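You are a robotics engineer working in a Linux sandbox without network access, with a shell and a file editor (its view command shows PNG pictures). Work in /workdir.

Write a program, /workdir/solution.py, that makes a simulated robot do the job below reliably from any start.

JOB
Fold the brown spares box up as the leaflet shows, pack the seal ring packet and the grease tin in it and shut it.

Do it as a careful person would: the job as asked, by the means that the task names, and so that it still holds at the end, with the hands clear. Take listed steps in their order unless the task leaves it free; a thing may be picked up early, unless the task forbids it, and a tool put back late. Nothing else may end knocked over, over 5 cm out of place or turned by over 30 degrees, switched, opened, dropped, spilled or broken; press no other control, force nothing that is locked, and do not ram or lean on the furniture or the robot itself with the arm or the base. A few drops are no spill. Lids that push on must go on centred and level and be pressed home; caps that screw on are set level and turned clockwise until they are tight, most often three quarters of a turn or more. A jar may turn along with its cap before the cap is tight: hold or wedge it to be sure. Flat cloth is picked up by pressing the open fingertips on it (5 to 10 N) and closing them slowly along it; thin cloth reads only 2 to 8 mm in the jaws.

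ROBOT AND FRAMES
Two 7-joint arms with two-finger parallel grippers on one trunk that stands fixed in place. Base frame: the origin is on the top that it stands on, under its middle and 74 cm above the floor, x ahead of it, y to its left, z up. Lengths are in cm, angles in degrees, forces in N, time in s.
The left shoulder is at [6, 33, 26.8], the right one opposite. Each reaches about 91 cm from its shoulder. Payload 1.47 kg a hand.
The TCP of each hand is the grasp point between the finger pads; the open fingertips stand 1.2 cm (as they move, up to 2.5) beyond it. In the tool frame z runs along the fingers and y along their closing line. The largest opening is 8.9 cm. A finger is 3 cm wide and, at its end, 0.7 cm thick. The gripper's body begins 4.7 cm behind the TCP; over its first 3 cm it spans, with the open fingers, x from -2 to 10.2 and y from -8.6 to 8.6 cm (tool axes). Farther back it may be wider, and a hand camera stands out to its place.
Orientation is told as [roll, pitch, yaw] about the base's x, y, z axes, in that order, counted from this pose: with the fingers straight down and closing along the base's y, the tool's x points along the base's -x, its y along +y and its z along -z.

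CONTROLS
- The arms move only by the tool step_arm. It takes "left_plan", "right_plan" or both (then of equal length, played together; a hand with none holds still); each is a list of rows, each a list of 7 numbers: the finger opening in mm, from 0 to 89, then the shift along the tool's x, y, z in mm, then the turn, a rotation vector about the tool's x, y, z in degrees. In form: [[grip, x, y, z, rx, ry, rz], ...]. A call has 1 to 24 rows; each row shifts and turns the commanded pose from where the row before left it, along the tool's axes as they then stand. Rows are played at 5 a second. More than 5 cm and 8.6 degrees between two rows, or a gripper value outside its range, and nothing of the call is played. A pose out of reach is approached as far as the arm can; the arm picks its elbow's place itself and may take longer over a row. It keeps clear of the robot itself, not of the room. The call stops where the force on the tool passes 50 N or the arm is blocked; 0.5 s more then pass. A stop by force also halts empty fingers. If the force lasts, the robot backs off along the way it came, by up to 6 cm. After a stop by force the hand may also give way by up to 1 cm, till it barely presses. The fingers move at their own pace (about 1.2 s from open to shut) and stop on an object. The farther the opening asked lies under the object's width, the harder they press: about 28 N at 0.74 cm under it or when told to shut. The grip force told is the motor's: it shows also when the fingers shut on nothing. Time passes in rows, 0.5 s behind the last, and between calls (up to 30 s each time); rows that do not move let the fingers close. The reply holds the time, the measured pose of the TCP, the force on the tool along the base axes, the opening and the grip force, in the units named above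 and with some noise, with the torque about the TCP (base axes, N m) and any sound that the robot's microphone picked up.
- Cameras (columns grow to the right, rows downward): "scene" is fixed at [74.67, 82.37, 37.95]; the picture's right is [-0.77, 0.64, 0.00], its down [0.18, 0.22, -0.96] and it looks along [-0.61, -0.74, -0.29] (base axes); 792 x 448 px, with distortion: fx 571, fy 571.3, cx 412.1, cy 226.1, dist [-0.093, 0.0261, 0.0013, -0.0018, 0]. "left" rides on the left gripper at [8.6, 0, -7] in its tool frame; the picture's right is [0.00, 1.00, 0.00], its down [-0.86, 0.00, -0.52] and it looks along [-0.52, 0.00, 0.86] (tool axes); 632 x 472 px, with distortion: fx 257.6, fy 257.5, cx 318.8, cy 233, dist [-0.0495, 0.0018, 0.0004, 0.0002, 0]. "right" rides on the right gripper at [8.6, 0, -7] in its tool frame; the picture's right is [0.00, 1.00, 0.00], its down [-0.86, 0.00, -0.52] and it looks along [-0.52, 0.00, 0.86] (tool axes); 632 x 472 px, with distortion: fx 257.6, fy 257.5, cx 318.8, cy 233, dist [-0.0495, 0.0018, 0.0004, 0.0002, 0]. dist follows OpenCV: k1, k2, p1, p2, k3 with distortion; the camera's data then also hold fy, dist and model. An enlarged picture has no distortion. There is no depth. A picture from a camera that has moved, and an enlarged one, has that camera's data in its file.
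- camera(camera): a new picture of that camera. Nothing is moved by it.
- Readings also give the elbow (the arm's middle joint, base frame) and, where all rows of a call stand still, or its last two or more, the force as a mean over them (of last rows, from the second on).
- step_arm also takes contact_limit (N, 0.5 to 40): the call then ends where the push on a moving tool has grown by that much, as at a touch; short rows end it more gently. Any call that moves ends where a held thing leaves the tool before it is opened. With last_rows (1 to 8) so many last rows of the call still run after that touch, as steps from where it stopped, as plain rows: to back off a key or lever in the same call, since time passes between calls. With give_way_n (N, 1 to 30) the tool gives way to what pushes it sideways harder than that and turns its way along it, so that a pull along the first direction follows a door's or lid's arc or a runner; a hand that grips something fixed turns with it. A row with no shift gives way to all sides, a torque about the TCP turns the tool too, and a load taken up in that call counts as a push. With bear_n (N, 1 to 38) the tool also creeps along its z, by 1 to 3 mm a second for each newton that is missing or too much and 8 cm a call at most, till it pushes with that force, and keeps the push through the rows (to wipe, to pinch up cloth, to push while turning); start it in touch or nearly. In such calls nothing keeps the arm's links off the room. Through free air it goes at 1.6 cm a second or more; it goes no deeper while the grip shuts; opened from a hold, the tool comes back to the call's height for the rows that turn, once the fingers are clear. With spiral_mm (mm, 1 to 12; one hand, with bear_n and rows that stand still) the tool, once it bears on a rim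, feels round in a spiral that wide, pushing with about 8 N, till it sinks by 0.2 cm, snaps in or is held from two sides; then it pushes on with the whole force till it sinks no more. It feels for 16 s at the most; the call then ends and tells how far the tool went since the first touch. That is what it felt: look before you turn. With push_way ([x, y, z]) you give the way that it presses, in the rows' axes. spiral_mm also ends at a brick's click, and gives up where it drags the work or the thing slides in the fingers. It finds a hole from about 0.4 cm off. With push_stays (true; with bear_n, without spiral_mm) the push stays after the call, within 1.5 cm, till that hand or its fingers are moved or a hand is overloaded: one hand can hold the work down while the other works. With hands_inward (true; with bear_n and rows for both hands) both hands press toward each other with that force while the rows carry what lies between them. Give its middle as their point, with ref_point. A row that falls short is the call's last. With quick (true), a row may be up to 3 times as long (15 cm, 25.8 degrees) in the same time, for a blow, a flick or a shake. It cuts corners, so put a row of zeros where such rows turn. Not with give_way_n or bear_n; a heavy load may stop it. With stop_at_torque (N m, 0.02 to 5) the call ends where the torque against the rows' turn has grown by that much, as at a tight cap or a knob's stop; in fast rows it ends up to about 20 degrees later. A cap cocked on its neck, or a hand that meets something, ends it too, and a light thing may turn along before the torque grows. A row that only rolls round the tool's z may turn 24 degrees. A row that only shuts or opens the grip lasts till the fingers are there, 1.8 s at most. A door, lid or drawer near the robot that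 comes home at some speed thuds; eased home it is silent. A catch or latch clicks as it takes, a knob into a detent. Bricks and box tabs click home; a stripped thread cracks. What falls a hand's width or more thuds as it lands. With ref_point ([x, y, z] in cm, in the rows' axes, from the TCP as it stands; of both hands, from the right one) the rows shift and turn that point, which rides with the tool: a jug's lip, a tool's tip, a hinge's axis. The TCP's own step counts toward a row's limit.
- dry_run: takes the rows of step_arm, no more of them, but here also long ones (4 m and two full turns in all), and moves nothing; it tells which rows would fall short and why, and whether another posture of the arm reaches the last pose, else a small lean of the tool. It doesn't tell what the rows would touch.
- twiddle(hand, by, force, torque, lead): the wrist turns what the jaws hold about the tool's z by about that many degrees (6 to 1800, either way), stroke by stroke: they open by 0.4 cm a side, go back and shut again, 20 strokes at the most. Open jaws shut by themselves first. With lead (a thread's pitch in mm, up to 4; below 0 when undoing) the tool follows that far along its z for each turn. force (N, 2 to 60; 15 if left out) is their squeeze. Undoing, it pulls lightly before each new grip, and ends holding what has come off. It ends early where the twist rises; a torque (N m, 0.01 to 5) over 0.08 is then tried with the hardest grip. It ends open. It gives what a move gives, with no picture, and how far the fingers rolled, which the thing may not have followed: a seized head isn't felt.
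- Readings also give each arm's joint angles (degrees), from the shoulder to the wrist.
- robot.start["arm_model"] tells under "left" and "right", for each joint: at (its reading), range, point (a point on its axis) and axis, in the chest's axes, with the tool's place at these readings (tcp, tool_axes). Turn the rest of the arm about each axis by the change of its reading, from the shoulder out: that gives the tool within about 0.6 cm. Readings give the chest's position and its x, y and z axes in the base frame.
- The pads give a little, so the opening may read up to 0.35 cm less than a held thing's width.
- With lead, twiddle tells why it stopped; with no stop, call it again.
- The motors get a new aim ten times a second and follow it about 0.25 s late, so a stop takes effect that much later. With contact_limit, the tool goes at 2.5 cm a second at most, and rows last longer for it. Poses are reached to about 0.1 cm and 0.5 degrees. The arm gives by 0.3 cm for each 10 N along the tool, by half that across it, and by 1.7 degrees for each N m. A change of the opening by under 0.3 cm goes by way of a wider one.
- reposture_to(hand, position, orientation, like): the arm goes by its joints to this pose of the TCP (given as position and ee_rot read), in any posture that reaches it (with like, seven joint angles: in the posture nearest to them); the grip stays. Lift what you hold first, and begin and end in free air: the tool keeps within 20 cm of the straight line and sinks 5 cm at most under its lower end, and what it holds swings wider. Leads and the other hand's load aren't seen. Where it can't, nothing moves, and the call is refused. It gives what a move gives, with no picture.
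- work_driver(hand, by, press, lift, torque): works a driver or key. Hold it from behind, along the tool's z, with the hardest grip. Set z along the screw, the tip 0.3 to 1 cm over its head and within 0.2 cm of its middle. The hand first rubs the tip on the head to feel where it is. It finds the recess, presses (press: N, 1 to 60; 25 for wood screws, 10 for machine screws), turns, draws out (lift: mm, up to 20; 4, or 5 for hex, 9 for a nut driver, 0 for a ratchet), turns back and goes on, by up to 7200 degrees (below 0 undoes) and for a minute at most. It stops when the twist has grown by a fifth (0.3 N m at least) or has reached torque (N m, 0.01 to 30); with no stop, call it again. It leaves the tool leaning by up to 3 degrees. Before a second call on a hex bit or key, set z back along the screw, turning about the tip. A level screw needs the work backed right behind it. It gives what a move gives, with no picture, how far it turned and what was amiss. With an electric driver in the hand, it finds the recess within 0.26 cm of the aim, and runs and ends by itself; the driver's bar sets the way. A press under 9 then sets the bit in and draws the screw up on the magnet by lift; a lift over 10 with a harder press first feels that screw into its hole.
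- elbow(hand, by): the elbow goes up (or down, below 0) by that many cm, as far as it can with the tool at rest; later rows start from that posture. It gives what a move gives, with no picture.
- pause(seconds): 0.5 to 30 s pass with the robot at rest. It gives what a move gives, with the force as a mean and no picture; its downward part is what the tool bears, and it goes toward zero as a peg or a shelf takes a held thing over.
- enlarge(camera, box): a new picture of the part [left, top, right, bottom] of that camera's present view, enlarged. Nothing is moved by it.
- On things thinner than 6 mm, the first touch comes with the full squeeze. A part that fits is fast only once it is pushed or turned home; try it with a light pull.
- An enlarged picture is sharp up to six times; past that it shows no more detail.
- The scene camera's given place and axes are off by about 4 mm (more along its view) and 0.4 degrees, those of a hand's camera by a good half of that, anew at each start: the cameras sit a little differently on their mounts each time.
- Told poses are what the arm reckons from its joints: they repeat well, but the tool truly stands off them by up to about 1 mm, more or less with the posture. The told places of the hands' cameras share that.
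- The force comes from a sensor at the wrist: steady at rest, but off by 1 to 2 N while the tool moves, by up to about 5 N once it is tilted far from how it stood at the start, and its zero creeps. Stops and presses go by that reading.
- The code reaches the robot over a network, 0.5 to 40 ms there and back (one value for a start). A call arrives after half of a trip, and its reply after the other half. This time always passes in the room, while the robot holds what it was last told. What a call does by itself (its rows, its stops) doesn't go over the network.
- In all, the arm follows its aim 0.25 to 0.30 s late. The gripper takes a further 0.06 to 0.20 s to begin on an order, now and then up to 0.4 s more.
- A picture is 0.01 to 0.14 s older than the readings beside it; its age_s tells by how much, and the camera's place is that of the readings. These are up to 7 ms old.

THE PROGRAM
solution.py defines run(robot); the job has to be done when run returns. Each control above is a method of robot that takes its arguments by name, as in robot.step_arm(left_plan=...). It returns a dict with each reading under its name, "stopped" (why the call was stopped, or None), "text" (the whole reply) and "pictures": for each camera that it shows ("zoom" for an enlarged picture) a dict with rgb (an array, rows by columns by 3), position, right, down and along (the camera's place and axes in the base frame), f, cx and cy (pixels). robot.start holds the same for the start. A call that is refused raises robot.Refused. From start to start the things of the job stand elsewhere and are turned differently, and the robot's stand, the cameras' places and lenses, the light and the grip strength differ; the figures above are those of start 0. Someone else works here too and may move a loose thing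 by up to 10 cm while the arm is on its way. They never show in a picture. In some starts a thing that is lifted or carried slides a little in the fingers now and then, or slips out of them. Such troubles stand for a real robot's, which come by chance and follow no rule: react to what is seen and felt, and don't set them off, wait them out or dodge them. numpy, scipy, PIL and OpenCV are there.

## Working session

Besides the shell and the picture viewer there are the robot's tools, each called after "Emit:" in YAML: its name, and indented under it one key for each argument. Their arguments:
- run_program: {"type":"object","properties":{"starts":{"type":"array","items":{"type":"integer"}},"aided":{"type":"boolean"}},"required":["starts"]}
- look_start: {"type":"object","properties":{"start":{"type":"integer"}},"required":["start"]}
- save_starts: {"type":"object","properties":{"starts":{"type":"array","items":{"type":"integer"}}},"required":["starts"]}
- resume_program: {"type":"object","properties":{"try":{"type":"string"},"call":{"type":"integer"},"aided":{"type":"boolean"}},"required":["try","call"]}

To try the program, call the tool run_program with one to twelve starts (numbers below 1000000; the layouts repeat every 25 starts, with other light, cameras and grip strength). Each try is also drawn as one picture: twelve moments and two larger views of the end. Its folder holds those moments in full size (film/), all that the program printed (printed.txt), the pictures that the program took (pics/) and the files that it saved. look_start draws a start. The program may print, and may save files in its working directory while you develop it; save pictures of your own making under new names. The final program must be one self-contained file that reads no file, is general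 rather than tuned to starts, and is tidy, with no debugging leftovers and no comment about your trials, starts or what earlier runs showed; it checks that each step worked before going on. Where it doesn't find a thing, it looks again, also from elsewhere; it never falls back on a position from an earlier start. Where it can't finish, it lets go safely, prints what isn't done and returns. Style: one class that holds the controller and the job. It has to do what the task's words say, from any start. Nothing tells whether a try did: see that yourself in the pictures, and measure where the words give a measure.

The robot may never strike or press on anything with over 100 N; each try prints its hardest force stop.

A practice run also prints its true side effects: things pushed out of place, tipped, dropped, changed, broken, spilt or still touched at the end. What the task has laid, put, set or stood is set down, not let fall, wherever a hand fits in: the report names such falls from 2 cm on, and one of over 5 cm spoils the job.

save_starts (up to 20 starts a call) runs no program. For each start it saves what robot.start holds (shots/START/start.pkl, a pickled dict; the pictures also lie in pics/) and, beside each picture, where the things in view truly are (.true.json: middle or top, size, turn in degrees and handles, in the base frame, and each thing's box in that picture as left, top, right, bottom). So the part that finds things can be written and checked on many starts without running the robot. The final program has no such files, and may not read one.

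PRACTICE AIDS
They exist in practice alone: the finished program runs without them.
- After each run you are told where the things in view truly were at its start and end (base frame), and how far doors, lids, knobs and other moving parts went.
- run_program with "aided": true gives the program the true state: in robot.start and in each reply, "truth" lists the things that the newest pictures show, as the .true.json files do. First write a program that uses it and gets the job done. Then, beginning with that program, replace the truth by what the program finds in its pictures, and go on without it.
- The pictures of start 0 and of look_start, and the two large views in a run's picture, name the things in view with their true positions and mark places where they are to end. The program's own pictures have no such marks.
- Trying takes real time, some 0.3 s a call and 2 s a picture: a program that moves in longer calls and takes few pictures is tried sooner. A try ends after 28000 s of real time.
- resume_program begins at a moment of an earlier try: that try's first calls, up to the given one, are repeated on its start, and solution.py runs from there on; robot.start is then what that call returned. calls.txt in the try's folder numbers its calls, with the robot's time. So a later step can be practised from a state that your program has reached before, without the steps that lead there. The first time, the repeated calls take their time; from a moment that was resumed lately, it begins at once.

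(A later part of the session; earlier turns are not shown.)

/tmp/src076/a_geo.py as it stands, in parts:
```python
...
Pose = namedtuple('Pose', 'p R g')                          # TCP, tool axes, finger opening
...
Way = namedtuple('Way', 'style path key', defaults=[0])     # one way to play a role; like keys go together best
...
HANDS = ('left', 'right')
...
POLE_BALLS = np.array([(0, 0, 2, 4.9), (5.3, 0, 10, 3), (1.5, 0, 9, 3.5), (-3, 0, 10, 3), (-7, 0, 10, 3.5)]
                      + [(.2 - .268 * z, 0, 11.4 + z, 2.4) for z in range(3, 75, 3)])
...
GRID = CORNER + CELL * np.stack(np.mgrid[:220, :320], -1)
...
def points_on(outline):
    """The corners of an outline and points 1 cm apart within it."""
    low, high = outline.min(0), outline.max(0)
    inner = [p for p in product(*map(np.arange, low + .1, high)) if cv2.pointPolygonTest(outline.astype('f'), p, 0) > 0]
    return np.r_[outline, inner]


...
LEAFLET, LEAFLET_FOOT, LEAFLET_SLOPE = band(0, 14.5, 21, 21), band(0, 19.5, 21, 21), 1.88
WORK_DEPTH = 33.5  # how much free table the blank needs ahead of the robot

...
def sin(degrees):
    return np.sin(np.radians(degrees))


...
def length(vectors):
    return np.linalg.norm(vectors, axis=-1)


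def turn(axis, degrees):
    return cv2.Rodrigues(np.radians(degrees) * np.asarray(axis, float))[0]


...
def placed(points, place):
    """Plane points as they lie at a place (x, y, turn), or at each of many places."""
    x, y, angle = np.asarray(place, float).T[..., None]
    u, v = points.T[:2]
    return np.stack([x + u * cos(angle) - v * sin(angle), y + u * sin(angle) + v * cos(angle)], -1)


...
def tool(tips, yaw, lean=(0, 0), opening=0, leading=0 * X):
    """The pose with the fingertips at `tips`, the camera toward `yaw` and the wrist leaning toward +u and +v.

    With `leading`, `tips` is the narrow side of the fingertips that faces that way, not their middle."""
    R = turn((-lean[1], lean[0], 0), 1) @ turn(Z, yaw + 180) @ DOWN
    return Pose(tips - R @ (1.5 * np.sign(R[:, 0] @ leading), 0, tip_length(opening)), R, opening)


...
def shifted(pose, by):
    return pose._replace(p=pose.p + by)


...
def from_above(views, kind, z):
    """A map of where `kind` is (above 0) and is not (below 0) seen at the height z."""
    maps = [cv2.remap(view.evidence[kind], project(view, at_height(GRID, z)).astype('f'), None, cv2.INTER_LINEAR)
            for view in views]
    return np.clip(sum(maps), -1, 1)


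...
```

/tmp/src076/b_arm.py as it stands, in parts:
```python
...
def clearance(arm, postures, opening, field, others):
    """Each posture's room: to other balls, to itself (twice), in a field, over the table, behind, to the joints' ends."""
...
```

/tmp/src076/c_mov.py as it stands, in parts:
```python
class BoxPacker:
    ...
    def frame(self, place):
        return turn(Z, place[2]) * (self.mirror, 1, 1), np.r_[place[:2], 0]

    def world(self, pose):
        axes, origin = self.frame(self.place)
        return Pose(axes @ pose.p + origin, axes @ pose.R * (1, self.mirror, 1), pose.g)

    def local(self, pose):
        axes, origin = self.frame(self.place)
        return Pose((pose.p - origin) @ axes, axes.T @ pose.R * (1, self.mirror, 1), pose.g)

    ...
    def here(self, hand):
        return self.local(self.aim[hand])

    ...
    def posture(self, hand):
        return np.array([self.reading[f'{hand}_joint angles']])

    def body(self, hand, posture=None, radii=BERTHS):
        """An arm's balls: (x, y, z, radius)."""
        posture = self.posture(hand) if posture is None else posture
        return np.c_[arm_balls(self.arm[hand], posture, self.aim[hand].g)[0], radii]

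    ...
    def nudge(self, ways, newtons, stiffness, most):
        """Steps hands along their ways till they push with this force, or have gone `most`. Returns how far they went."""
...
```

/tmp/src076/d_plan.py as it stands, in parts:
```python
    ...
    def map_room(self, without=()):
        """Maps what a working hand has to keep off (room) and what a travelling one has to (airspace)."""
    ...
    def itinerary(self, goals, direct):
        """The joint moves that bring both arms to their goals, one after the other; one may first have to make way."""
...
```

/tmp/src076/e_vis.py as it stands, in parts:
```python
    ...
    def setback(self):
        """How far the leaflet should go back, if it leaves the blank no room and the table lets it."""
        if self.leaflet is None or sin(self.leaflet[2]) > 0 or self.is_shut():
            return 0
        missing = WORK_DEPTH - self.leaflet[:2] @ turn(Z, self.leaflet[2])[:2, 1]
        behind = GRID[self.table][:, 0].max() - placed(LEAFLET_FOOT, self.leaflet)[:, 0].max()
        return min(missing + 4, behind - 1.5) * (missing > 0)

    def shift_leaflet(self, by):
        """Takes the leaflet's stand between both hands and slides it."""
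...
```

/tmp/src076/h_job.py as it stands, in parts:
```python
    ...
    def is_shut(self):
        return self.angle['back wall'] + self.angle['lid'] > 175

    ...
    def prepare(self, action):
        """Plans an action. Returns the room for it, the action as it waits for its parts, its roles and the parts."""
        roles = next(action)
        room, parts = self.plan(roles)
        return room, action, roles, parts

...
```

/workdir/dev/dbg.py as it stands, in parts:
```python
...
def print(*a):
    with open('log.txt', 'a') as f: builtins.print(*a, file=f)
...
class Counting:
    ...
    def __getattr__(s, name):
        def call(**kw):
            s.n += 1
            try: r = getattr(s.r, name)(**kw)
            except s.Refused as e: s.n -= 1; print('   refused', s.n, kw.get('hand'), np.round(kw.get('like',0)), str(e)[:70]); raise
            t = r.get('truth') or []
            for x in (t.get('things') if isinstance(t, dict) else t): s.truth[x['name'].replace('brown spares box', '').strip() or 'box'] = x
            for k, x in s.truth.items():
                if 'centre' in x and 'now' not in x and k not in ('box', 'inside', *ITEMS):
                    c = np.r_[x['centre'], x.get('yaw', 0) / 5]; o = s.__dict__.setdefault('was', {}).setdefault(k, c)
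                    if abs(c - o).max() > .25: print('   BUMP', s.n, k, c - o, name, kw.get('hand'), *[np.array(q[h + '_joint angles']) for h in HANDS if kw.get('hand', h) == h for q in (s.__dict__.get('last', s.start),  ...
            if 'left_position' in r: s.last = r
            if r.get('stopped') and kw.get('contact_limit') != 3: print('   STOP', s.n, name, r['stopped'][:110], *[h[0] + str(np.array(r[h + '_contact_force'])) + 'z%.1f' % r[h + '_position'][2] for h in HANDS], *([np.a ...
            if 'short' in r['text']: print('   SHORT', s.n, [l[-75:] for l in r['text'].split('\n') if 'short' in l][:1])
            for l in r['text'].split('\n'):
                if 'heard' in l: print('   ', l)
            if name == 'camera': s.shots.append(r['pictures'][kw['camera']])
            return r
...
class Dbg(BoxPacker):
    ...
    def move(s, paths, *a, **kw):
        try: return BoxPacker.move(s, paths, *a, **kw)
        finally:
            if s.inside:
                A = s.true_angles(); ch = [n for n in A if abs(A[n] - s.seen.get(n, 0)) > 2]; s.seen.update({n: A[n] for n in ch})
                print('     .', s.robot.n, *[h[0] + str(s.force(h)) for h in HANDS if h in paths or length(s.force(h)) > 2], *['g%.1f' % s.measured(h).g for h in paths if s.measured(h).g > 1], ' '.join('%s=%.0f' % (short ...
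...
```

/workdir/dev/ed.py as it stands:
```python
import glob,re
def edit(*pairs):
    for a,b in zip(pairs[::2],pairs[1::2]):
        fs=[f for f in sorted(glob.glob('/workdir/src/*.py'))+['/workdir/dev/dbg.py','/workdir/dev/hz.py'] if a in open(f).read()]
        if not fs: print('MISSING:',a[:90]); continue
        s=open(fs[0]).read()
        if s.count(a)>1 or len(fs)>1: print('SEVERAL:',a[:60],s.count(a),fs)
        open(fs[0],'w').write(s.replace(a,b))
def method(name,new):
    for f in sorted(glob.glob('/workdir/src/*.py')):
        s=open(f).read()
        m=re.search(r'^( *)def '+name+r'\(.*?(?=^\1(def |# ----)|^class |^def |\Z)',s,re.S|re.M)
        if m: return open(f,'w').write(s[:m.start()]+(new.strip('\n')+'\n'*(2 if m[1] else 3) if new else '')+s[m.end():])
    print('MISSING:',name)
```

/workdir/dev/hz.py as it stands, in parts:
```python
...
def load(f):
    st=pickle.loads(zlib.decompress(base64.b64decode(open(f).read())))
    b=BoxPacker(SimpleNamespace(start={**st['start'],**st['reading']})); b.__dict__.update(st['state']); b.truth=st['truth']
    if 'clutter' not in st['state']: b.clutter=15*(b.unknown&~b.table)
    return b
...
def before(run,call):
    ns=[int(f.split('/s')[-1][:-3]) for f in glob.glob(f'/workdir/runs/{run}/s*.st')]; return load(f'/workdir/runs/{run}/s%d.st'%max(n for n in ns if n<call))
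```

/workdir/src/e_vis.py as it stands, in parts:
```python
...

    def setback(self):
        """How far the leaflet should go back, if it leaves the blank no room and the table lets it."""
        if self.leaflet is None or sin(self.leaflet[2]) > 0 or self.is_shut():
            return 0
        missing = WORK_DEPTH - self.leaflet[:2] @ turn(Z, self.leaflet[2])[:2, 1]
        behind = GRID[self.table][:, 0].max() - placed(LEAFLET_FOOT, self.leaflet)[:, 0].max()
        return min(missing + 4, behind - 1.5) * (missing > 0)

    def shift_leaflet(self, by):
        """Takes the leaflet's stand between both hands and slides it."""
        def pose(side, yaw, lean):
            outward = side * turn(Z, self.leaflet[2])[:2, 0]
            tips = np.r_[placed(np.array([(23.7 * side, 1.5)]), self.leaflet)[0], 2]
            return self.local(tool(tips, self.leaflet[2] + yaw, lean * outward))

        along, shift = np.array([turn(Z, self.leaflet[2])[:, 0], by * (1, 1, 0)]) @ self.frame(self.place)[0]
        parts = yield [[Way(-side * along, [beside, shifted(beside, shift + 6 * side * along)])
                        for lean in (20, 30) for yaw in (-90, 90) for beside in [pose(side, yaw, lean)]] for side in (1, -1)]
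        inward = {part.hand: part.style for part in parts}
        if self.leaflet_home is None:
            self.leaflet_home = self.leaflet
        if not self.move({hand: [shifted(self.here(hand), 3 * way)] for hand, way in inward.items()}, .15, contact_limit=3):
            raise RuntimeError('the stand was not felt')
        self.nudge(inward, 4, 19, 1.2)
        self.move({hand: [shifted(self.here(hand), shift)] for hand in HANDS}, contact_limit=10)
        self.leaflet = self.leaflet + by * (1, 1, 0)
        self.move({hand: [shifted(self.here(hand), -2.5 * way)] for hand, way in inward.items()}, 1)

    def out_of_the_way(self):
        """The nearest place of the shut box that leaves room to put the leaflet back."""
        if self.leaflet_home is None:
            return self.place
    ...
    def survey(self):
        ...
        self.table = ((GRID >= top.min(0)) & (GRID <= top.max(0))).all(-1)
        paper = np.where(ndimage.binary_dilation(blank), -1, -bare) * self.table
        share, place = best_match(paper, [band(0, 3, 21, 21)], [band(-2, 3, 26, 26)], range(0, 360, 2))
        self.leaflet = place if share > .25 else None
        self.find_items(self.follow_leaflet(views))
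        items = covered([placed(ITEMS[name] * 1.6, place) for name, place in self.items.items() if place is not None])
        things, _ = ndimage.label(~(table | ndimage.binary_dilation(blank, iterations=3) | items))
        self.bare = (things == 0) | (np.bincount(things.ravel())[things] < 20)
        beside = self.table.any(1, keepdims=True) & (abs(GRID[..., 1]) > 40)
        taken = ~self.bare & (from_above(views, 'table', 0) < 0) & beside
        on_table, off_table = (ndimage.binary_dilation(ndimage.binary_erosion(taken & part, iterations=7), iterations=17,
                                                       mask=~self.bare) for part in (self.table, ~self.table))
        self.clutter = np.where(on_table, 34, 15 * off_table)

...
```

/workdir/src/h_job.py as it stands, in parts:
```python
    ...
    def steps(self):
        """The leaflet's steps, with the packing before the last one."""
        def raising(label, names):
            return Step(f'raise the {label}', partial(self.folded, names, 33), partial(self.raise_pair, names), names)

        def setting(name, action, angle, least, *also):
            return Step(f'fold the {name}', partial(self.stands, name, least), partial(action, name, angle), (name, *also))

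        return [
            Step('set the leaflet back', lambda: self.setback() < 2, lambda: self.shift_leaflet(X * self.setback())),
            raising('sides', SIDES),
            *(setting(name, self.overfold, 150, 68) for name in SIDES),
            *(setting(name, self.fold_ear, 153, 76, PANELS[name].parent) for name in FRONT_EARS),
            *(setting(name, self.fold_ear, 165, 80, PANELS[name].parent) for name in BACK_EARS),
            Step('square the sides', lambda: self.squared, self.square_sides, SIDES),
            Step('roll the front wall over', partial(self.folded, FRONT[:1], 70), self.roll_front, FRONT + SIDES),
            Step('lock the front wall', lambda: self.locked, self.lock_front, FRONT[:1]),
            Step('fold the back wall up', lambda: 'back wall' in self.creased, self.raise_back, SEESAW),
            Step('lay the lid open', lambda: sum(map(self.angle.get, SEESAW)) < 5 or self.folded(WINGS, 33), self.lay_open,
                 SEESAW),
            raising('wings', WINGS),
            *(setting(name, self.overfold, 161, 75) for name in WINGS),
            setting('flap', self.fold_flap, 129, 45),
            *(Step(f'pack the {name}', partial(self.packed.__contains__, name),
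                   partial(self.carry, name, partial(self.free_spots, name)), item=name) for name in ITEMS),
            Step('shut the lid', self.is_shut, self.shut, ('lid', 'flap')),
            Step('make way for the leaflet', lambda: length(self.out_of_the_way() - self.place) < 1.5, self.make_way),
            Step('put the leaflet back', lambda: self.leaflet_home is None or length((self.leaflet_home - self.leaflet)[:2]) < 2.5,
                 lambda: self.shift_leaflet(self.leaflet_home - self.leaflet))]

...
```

View /tmp/a.png

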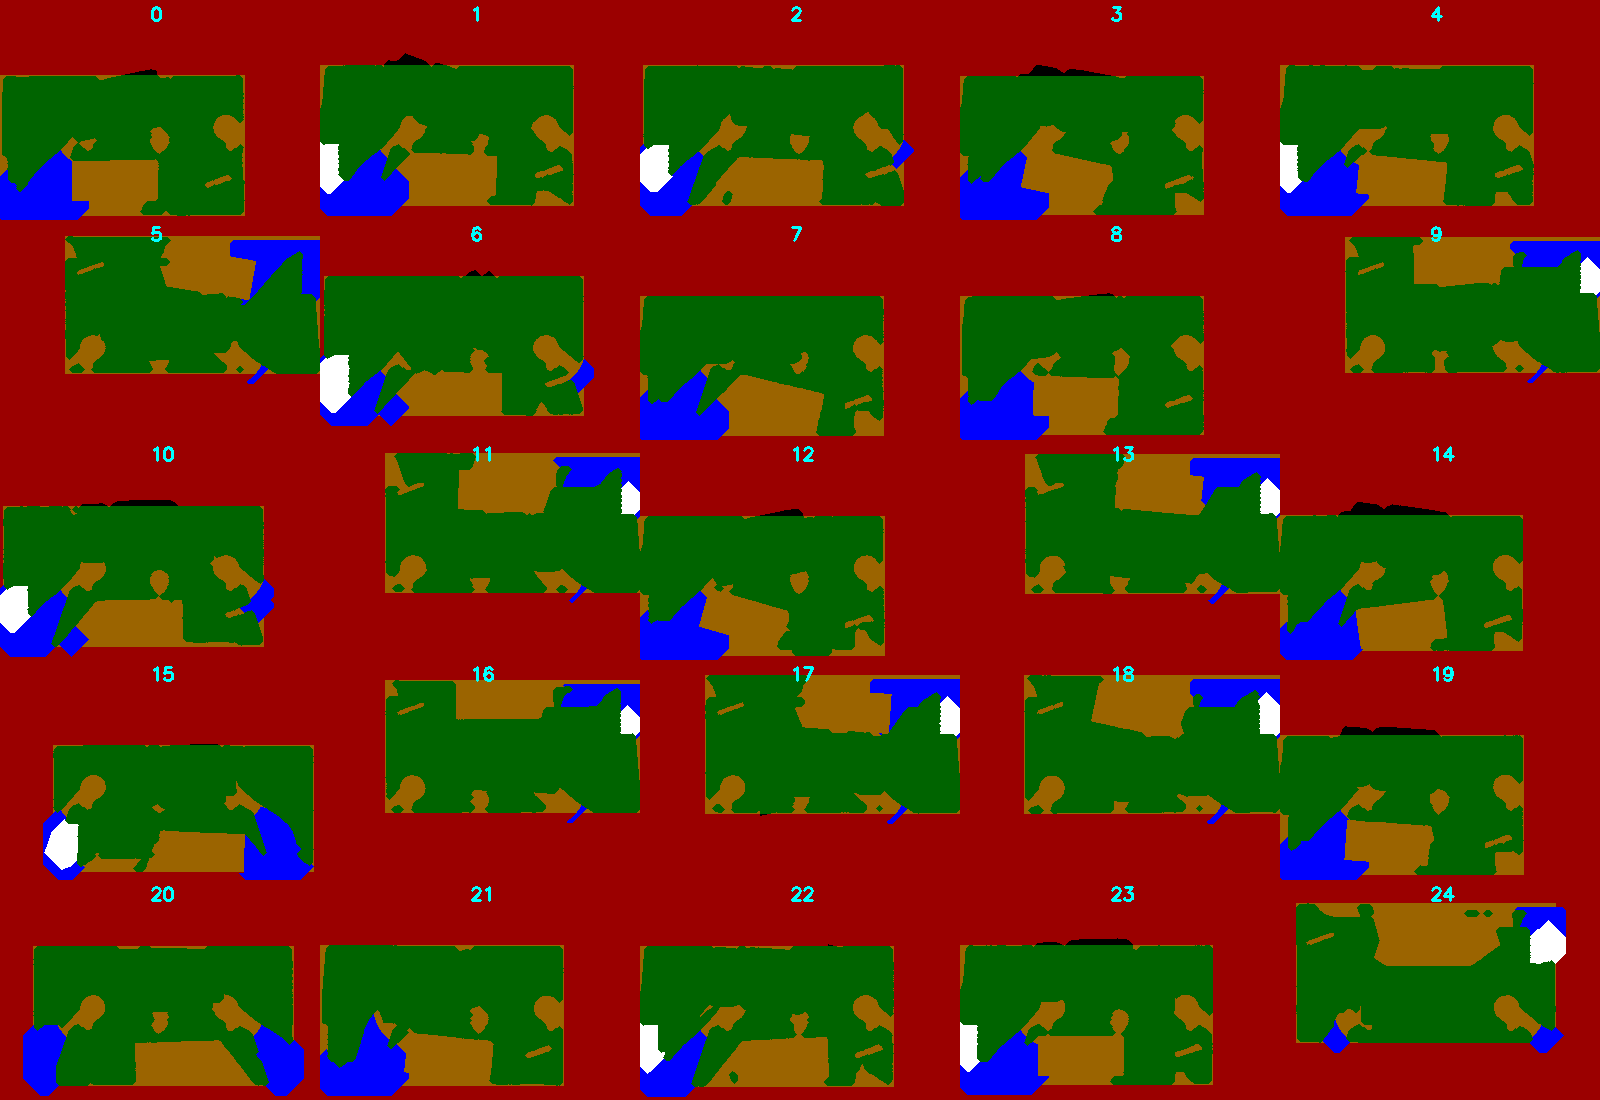

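```bash
cd /workdir && cat > /tmp/e.py <<'E'
exec(open('dev/ed.py').read())
edit("""        beside = self.table.any(1, keepdims=True) & (abs(GRID[..., 1]) > 40)
        taken = ~self.bare & (from_above(views, 'table', 0) < 0) & beside
""","""        y = GRID[..., 1]
        beside = self.table.any(1, keepdims=True) & (abs(y) > 40)
        ends = self.table & ((y < min(top[:, 1].min() + 13, -50)) | (y > max(top[:, 1].max() - 13, 50)))
        taken = ~self.bare & ((from_above(views, 'table', 0) < 0) & beside | ends)
""")
E
python3 /tmp/e.py; cat > /tmp/q2.py <<'E'
exec(open('dev/hz.py').read())
b=before('076_start74',25); b.map_room(); print(b.leaflet, b.posture('left'), b.posture('right'))
q=np.array([[-30.2,63.4,108.1,150.2,27.7,-47,-145.7]]); print(b.body('right',q)[[8,12,13,15,17,20,23,26,28,32,39]])
r,a,roles,parts=b.prepare(b.shift_leaflet(X*b.setback())); print(r,[(p.hand,p.posture) for p in parts])
for h,q in b.itinerary([(p.hand,p.posture) for p in sorted(parts,key=lambda p:p.hand)],True): print(h,q,b.body(h,q)[[15,39],:3].ravel())
E
python3 /tmp/q2.py; dev/f 075_start49 "SET THE LEAFLET" 1 5 | cut -c1-330; sed -n 19,32p runs/075_start49/calls.txt | tr '\n' ';'
```

```text
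[ 27.    5.5 270. ] [[  69.8  -31.6   -8.   122.   162.3  -82.7 -116. ]] [[  53.6  -36.2    7.4  124.7  171.3  -83.6 -119.7]]
[[ 20.5 -29.8  32.3   5. ]
 [ 24.7 -43.9  37.6   6.5]
 [ 30.4 -41.4  41.3   7. ]
 [ 35.3 -41.1  33.8   7. ]
 [ 36.  -29.4  35.5   6.8]
 [ 28.1 -24.   41.    6.2]
 [ 19.9  -9.9  30.6   4. ]
 [ 25.8 -11.9  38.1   4.8]
 [ 29.   -1.6  36.3   4.3]
 [ 23.2   8.1  38.8   2.9]
 [ 31.7  12.8  29.9   1.2]]
1.5827627182006836 [('right', array([[  11.7,   -2.7,   -6.1,  148.1, -146.4,  -37.4,  -21.9]])), ('left', array([[  80.8,  -39.6,  -76.6,  147.8,  152.7,  -43.5, -152.9]]))]
left [[  70.9  -41.3  -65.2  147.7  144.2  -51.4 -153.2]] [ 6.2 58.4 44.9 29.9 39.6 12.1]
left [[  70.9  -41.3  -65.2  147.7  144.2  -51.4 -153.2]] [ 6.2 58.4 44.9 29.9 39.6 12.1]
left [[  80.8  -39.6  -76.6  147.8  152.7  -43.5 -152.9]] [ 9.1 58.4 44.7 28.5 34.1  8.5]
right [[ 65.6 -23.7  22.4 135.4  91.7 -66.6 -94.1]] [ 10.  -39.5  57.   29.1   0.   49.3]
right [[ 39.2   4.5  10.8 146.9 -54.8 -59.2 -36.7]] [ 18.  -33.3  55.6  18.   14.9  27.3]
right [[  11.7   -2.7   -6.1  148.1 -146.4  -37.4  -21.9]] [ 10.7 -41.7  56.4  28.5 -23.1   8.5]
SET THE LEAFLET BACK
   refused 22 right [33. -8. 15. 153. 52. -63. -21.] it found no way there; nothing moved
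   STOP 24 reposture_to stopped (right hand): the arm was blocked; the commanded pose is now the measured one l[0.5 0.7 -0.1]z10.2 r[-0.7 1.1 -0.1]z40.7
  room 2.0 [(r, array([0., -1., -0.])), (l, array([-0., 1., 0.]))]
   BUMP 35 leaflet [0. 0.4 0. 0.] step_arm None [84.6 -60.3 -90.9 149.8 132.8 -43.5 -146.] [87.6 -58.6 -90.1 151.1 132.8 -40.6 -142.2] [-9. 6.7 11.4 151.3 -137. -28.1 143
19 31.9 s step_arm;20 34.4 s reposture_to;21 35.1 s reposture_to;22 36.2 s reposture_to;23 38.7 s reposture_to;24 41.7 s reposture_to;25 43.3 s reposture_to;26 44.3 s reposture_to;27 49.2 s reposture_to;28 51.1 s reposture_to;29 52.7 s reposture_to;30 52.7 s camera;31 52.8 s camera;32 55.6 s step_arm;
```

```bash
cd /workdir && cat > /tmp/q2.py <<'E'
exec(open('dev/hz.py').read())
import re
n=0
for f in sorted(glob.glob('runs/07[1-6]*/log.txt')):
    run=f.split('/')[1]; n+=open(f[:-7]+'calls.txt').read().count('reposture')
    for l in open(f):
        m=re.match(r'\s+refused (\d+) (\w+) \[(.*?)\] (.*)',l)
        if m:
            try: b=before(run,int(m[1]))
            except: continue
            q=np.array([list(map(float,m[3].split()))]); B=b.body(m[2],q)
            c=clearance(b.arm[m[2]],q,89,np.full((48,220,320),99.),POLE_BALLS)[0]
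            print(run,m[1],m[2][0],q[0].astype(int),B[39,:3].round(),c[[0,1,2,6]],m[4][:25])
print(n,b.arm['left'].limits)
E
python3 /tmp/q2.py | tail -50
```

```text
071_start29 353 l [-134  -78   22  105  -56  133  -15] [ 8. 16. 64.] [19.1 28.1 23.1  9. ] it found no way there; no
071_start37 573 l [  53  -12  -56  161   41  -70 -126] [48. 53. 38.] [19.   6.8 25.6  2.5] it found no way there; no
071_start40 204 r [-119   82 -166  143  -84  138  112] [ 17. -51.  59.] [25.3 17.6 16.7  1.8] it found no way there; no
071_start40 560 l [ -78   30  152  130  151  -74 -100] [24. 20. 30.] [17.6 10.9  6.4  4.8] it found no way there; no
073_start59 175 l [-99 -51  19  60   7 170 -64] [14. 24. 59.] [ 9.4 25.2 15.3  1.5] it found no way there; no
073_start63 45 r [ -53   66 -128  105  -52  140  -79] [  5. -45.  57.] [24.3 26.5 19.4  9. ] it found no way there; no
073_start63 152 l [ -60   81 -141  147  -52  168   34] [15. 51. 48.] [25.6 10.9  6.1  2. ] it found no way there; no
073_start63 570 l [ 65 -69 -28 138 -27 106  46] [27. 36. 33.] [20.9 16.9 14.   8.2] it found no way there; no
073_start66 626 l [107   2 -52 158  48 -73 -50] [46. 13. 36.] [17.5  7.5 26.   3.2] it found no way there; no
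075_start49 22 r [ 33  -8  15 153  52 -63 -21] [ 49. -10.  39.] [16.9  9.5 28.3  4.5] it found no way there; no
075_start49 76 l [-141  -81    8  102  130  -83 -130] [ 4. 12. 61.] [17.  23.3 24.2  2.5] it found no way there; no
075_start49 95 l [134 -94 -43 115 -50 136 -90] [36. 19. 30.] [29.6 24.8 18.4  5. ] it found no way there; no
075_start49 95 r [ 80  11  19 109  -6  53 -89] [-0. 17. 20.] [ 5.6 25.4 38.1 15.5] it found no way there; no
075_start49 95 l [106 -98 -22 150 -25 109  75] [18. 27. 30.] [23.6 10.1  6.1  4. ] it found no way there; no
075_start49 95 r [ 68 -13  31 104 -20  75 -97] [ 7. 10. 41.] [ 0.6 26.8 32.9 16.8] it found no way there; no
075_start49 95 l [144 -93 -51 127 -33 140 -71] [23. 19. 25.] [25.5 18.  10.3  5.2] it found no way there; no
075_start49 95 r [  98  -10   -4   98    6   84 -122] [ 3.  8. 41.] [ 1.5 26.2 34.3 12.8] it found no way there; no
075_start49 96 l [106 -68  -2 131 -19 120  96] [12. 28. 41.] [21.1 17.3  8.2 10. ] it found no way there; no
075_start49 189 l [153 -49 -70 108 -30  94 -96] [26. -7. 30.] [20.9 26.8 28.9  5. ] it found no way there; no
075_start49 314 l [-139  -10 -114   35    7  171  118] [ 5. 19. 64.] [14.  26.4 16.   1.2] it found no way there; no
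076_start53 18 l [ 60   2  16 143  56 -66 -11] [40. -3. 36.] [11.3 13.6 31.6  6.8] it found no way there; no
076_start53 646 l [109 -22 -12 111  93 -49  24] [ 25. -10.  57.] [10.2 21.3 34.8 11. ] it found no way there; no
076_start53 742 r [-169  -73   67   83  -57  152  -50] [ 30. -42.  52.] [30.4 24.7 18.1  1. ] it found no way there; no
076_start69 534 l [ 43  34  30 110 -18  12 -10] [ 29. -30.  10.] [16.1 25.9 43.3 15.2] it found no way there; no
076_start74 23 r [ 33  -9  15 153  52 -63 -21] [ 49. -10.  40.] [16.8  9.5 28.3  4.5] it found no way there; no
076_start74 114 l [147 -53 -66 112 -32  97 -98] [26. -3. 30.] [21.6 26.3 26.9  6.5] it found no way there; no
076_start74 693 r [  4 -46  18 139 161 -87 -71] [ 22. -36.  35.] [16.3 10.2  2.7  1.5] it found no way there; no
076_start74 693 r [ 36 -87  -5 138 158 -79 -37] [ 20. -41.  43.] [17.1 10.8  4.2  3.5] it found no way there; no
076_start74 729 r [ 106  -16 -100   67   29  171   13] [ 23. -31.  60.] [27.3 24.9 14.1  1.2] it found no way there; no
5313 [[-175. -116. -175.   -3. -175.  -95. -175.]
 [ 175.  118.  175.  181.  175.  178.  175.]]
```

```bash
cd /workdir && cat > /tmp/e.py <<'E'
exec(open('dev/ed.py').read())
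method('setback','''    def setback(self):
        """How the leaflet should be shifted and turned, if it leaves the blank no room and the table lets it go back."""
        if self.leaflet is None or sin(self.leaflet[2]) > 0 or self.is_shut():
            return 0 * X
        x, y = placed(points_on(LEAFLET_FOOT), self.leaflet).T
        back = min(WORK_DEPTH + 8, GRID[self.table][:, 0].max() - LEAFLET_FOOT[:, 1].max() - 1.5)
        return np.array([back - self.leaflet[0], 0, 270 - self.leaflet[2]]) * ((x < WORK_DEPTH) & (abs(y) < 27)).any()
''')
method('shift_leaflet','''    def shift_leaflet(self, by):
        """Takes the leaflet's stand between both hands, and slides and turns it."""
        def beside(side, yaw, lean, out):
            tips = np.r_[placed(np.array([(out * side, 1.5)]), self.leaflet)[0], 2]
            return self.local(tool(tips, self.leaflet[2] + yaw, lean * side * along))

        def carried(pose, share):
            (p, R, opening), turning = self.world(pose), turn(Z, by[2] * share)
            return self.local(Pose(foot + by * (share, share, 0) + turning @ (p - foot), turning @ R, opening))

        foot, along = self.leaflet * (1, 1, 0), turn(Z, self.leaflet[2])[:, 0]
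        parts = yield [[Way(-side * along, [beside(side, yaw, lean, 23.7), carried(beside(side, yaw, lean, 29.7), 1)])
                        for lean in (20, 30) for yaw in (-90, 90)] for side in (1, -1)]
        inward = {part.hand: part.style @ self.frame(self.place)[0] for part in parts}
        if self.leaflet_home is None:
            self.leaflet_home = self.leaflet
        if not self.move({hand: [shifted(self.here(hand), 3 * way)] for hand, way in inward.items()}, .15, contact_limit=3):
            raise RuntimeError('the stand was not felt')
        self.nudge(inward, 4, 19, 1.2)
        self.move({hand: [carried(self.here(hand), k / 4) for k in range(1, 5)] for hand in HANDS}, contact_limit=10)
        self.leaflet = self.leaflet + by
        self.move({hand: [shifted(self.here(hand), -2.5 * way)] for hand, way in inward.items()}, 1)
''')
edit("WORK_DEPTH = 33.5","WORK_DEPTH = 31.8",
"lambda: self.setback() < 2, lambda: self.shift_leaflet(X * self.setback())","lambda: self.setback()[0] < 2, lambda: self.shift_leaflet(self.setback())")
E
python3 /tmp/e.py; grep -n "def points_on" -A6 src/a_geo.py; python3 - <<'E'
s=open('dev/dbg.py').read()
s=s.replace("            if 'short' in r['text']:","""            if 'like' in kw and abs(np.array(r[kw['hand'] + '_joint angles']) - kw['like']).max() > 12: print('   DEV', s.n, kw['hand'], np.array(prev[kw['hand'] + '_joint angles']).round(), np.round(kw['like']), np.array(r[kw['hand'] + '_joint angles']).round())
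            if 'short' in r['text']:""").replace("            if 'left_position' in r: s.last = r","            prev = s.__dict__.get('last', s.start)\n            if 'left_position' in r: s.last = r")
open('dev/dbg.py','w').write(s)
E
cat > /tmp/q2.py <<'E'
exec(open('dev/hz.py').read())
for d in sorted(glob.glob('runs/0[67]*_start*')):
    ns=[int(f.split('/s')[-1][:-3]) for f in glob.glob(d+'/s*.st')]; k=int(d.split('start')[1])%25
    if ns and min(ns)<30 and k in (5,11,13,17,18,24):
        b=load(d+'/s%d.st'%min(ns)); x,y=placed(points_on(LEAFLET_FOOT), b.leaflet).T; print(d,k,b.leaflet,x[abs(y)<27].min().round(1),b.setback(),end=' ')
        if b.setback()[0]>2 and '/07' in d: b.map_room(); r=b.prepare(b.shift_leaflet(b.setback())); print(r[0],[(p.hand,p.posture) for p in r[3]],end='')
        print()
E
python3 /tmp/q2.py
```

```text
89:def points_on(outline):
90-    """The corners of an outline and points 1 cm apart within it."""
91-    low, high = outline.min(0), outline.max(0)
92-    inner = [p for p in product(*map(np.arange, low + .1, high)) if cv2.pointPolygonTest(outline.astype('f'), p, 0) > 0]
93-    return np.r_[outline, inner]
94-
95-
runs/060_start18 18 [ 34.5  -7.  258. ] 30.4 [ 1.5  0.  12. ] 
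runs/060_start5 5 [ 33.5 -24.  262. ] 33.3 [0. 0. 0.] 
runs/063_start18 18 [ 34.5  -7.  258. ] 30.4 [ 2.  0. 12.] 
runs/063_start5 5 [ 33.5 -24.5 262. ] 33.3 [0. 0. 0.] 
runs/065_start11 11 [ 34.  -10.5 266. ] 33.0 [0. 0. 0.] 
runs/065_start13 13 [ 34.  -18.5 264. ] 33.3 [0. 0. 0.] 
runs/065_start17 17 [ 34.5 -23.5 266. ] 34.4 [0. 0. 0.] 
runs/067_start24 24 [ 27.    5.5 270. ] 27.0 [9.5 0.  0. ] 
runs/069_start36 11 [ 34.5 -10.  266. ] 33.5 [0. 0. 0.] 
runs/069_start43 18 [ 34.5  -7.5 258. ] 30.6 [ 4.  0. 12.] 
runs/071_start30 5 [ 33.5 -24.  260. ] 33.2 [0. 0. 0.] 
runs/073_start61 11 [ 34.5 -10.5 266. ] 33.5 [0. 0. 0.] 
runs/073_start63 13 [ 34. -19. 264.] 33.4 [0. 0. 0.] 
runs/073_start67 17 [ 34.5 -23.5 266. ] 34.4 [0. 0. 0.] 
runs/073_start68 18 [ 35.   -6.5 258. ] 30.9 [ 4.8  0.  12. ] 2.3 [('right', array([[  12.5,    8. ,  -46.4,  148.1, -133.7,  -49.6,  -60.1]])), ('left', array([[ 141.4,  -38.7, -113.8,  113.5,  159. ,  -47. ,   23.1]]))]
runs/075_start49 24 [ 27.    5.5 270. ] 27.0 [9.5 0.  0. ] 1.5 [('right', array([[  10.6,   -2.7,   -4.9,  148.1, -146.4,  -37.4,  -21.9]])), ('left', array([[  80.7,  -39.6,  -76.6,  147.8,  152.6,  -43.6, -152.9]]))]
runs/075_start68 18 [ 35.  -6. 258.] 30.6 [ 4.8  0.  12. ] 2.3 [('right', array([[  13.2,    7.5,  -46.1,  148.5, -133.6,  -49. ,  -59.4]])), ('left', array([[ 140.1,  -39.3, -112.8,  113.8,  158.1,  -47.3,   23.3]]))]
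runs/076_start68 18 [ 35.  -6. 258.] 30.6 [ 4.8  0.  12. ] 2.3 [('right', array([[  13.2,    7.5,  -46.1,  148.5, -133.6,  -49. ,  -59.4]])), ('left', array([[ 140.1,  -39.3, -112.8,  113.8,  158.1,  -47.3,   23.3]]))]
runs/076_start74 24 [ 27.    5.5 270. ] 27.0 [10.  0.  0.] 1.5827627182006836 [('right', array([[  11.7,   -2.7,   -6.1,  148.1, -146.4,  -37.4,  -21.9]])), ('left', array([[  80.8,  -39.6,  -76.6,  147.8,  152.7,  -43.5, -152.9]]))]
```

```bash
cd /workdir && cat > /tmp/e.py <<'E'
exec(open('dev/ed.py').read())
edit("""        back = min(WORK_DEPTH + 8, GRID[self.table][:, 0].max() - LEAFLET_FOOT[:, 1].max() - 1.5)
        return np.array([back - self.leaflet[0], 0, 270 - self.leaflet[2]]) * ((x < WORK_DEPTH) & (abs(y) < 27)).any()
""","""        back = min(WORK_DEPTH + 8, GRID[self.table][:, 0].max() - LEAFLET_FOOT[:, 1].max() - 1.5) - self.leaflet[0]
        return np.array([max(back, 0), 0, 270 - self.leaflet[2]]) * ((x < WORK_DEPTH) & (abs(y) < 27)).any()
""","self.setback()[0] < 2","length(self.setback()) < 3")
E
python3 /tmp/e.py; bash dev/mk
```

```text
(no output)
```

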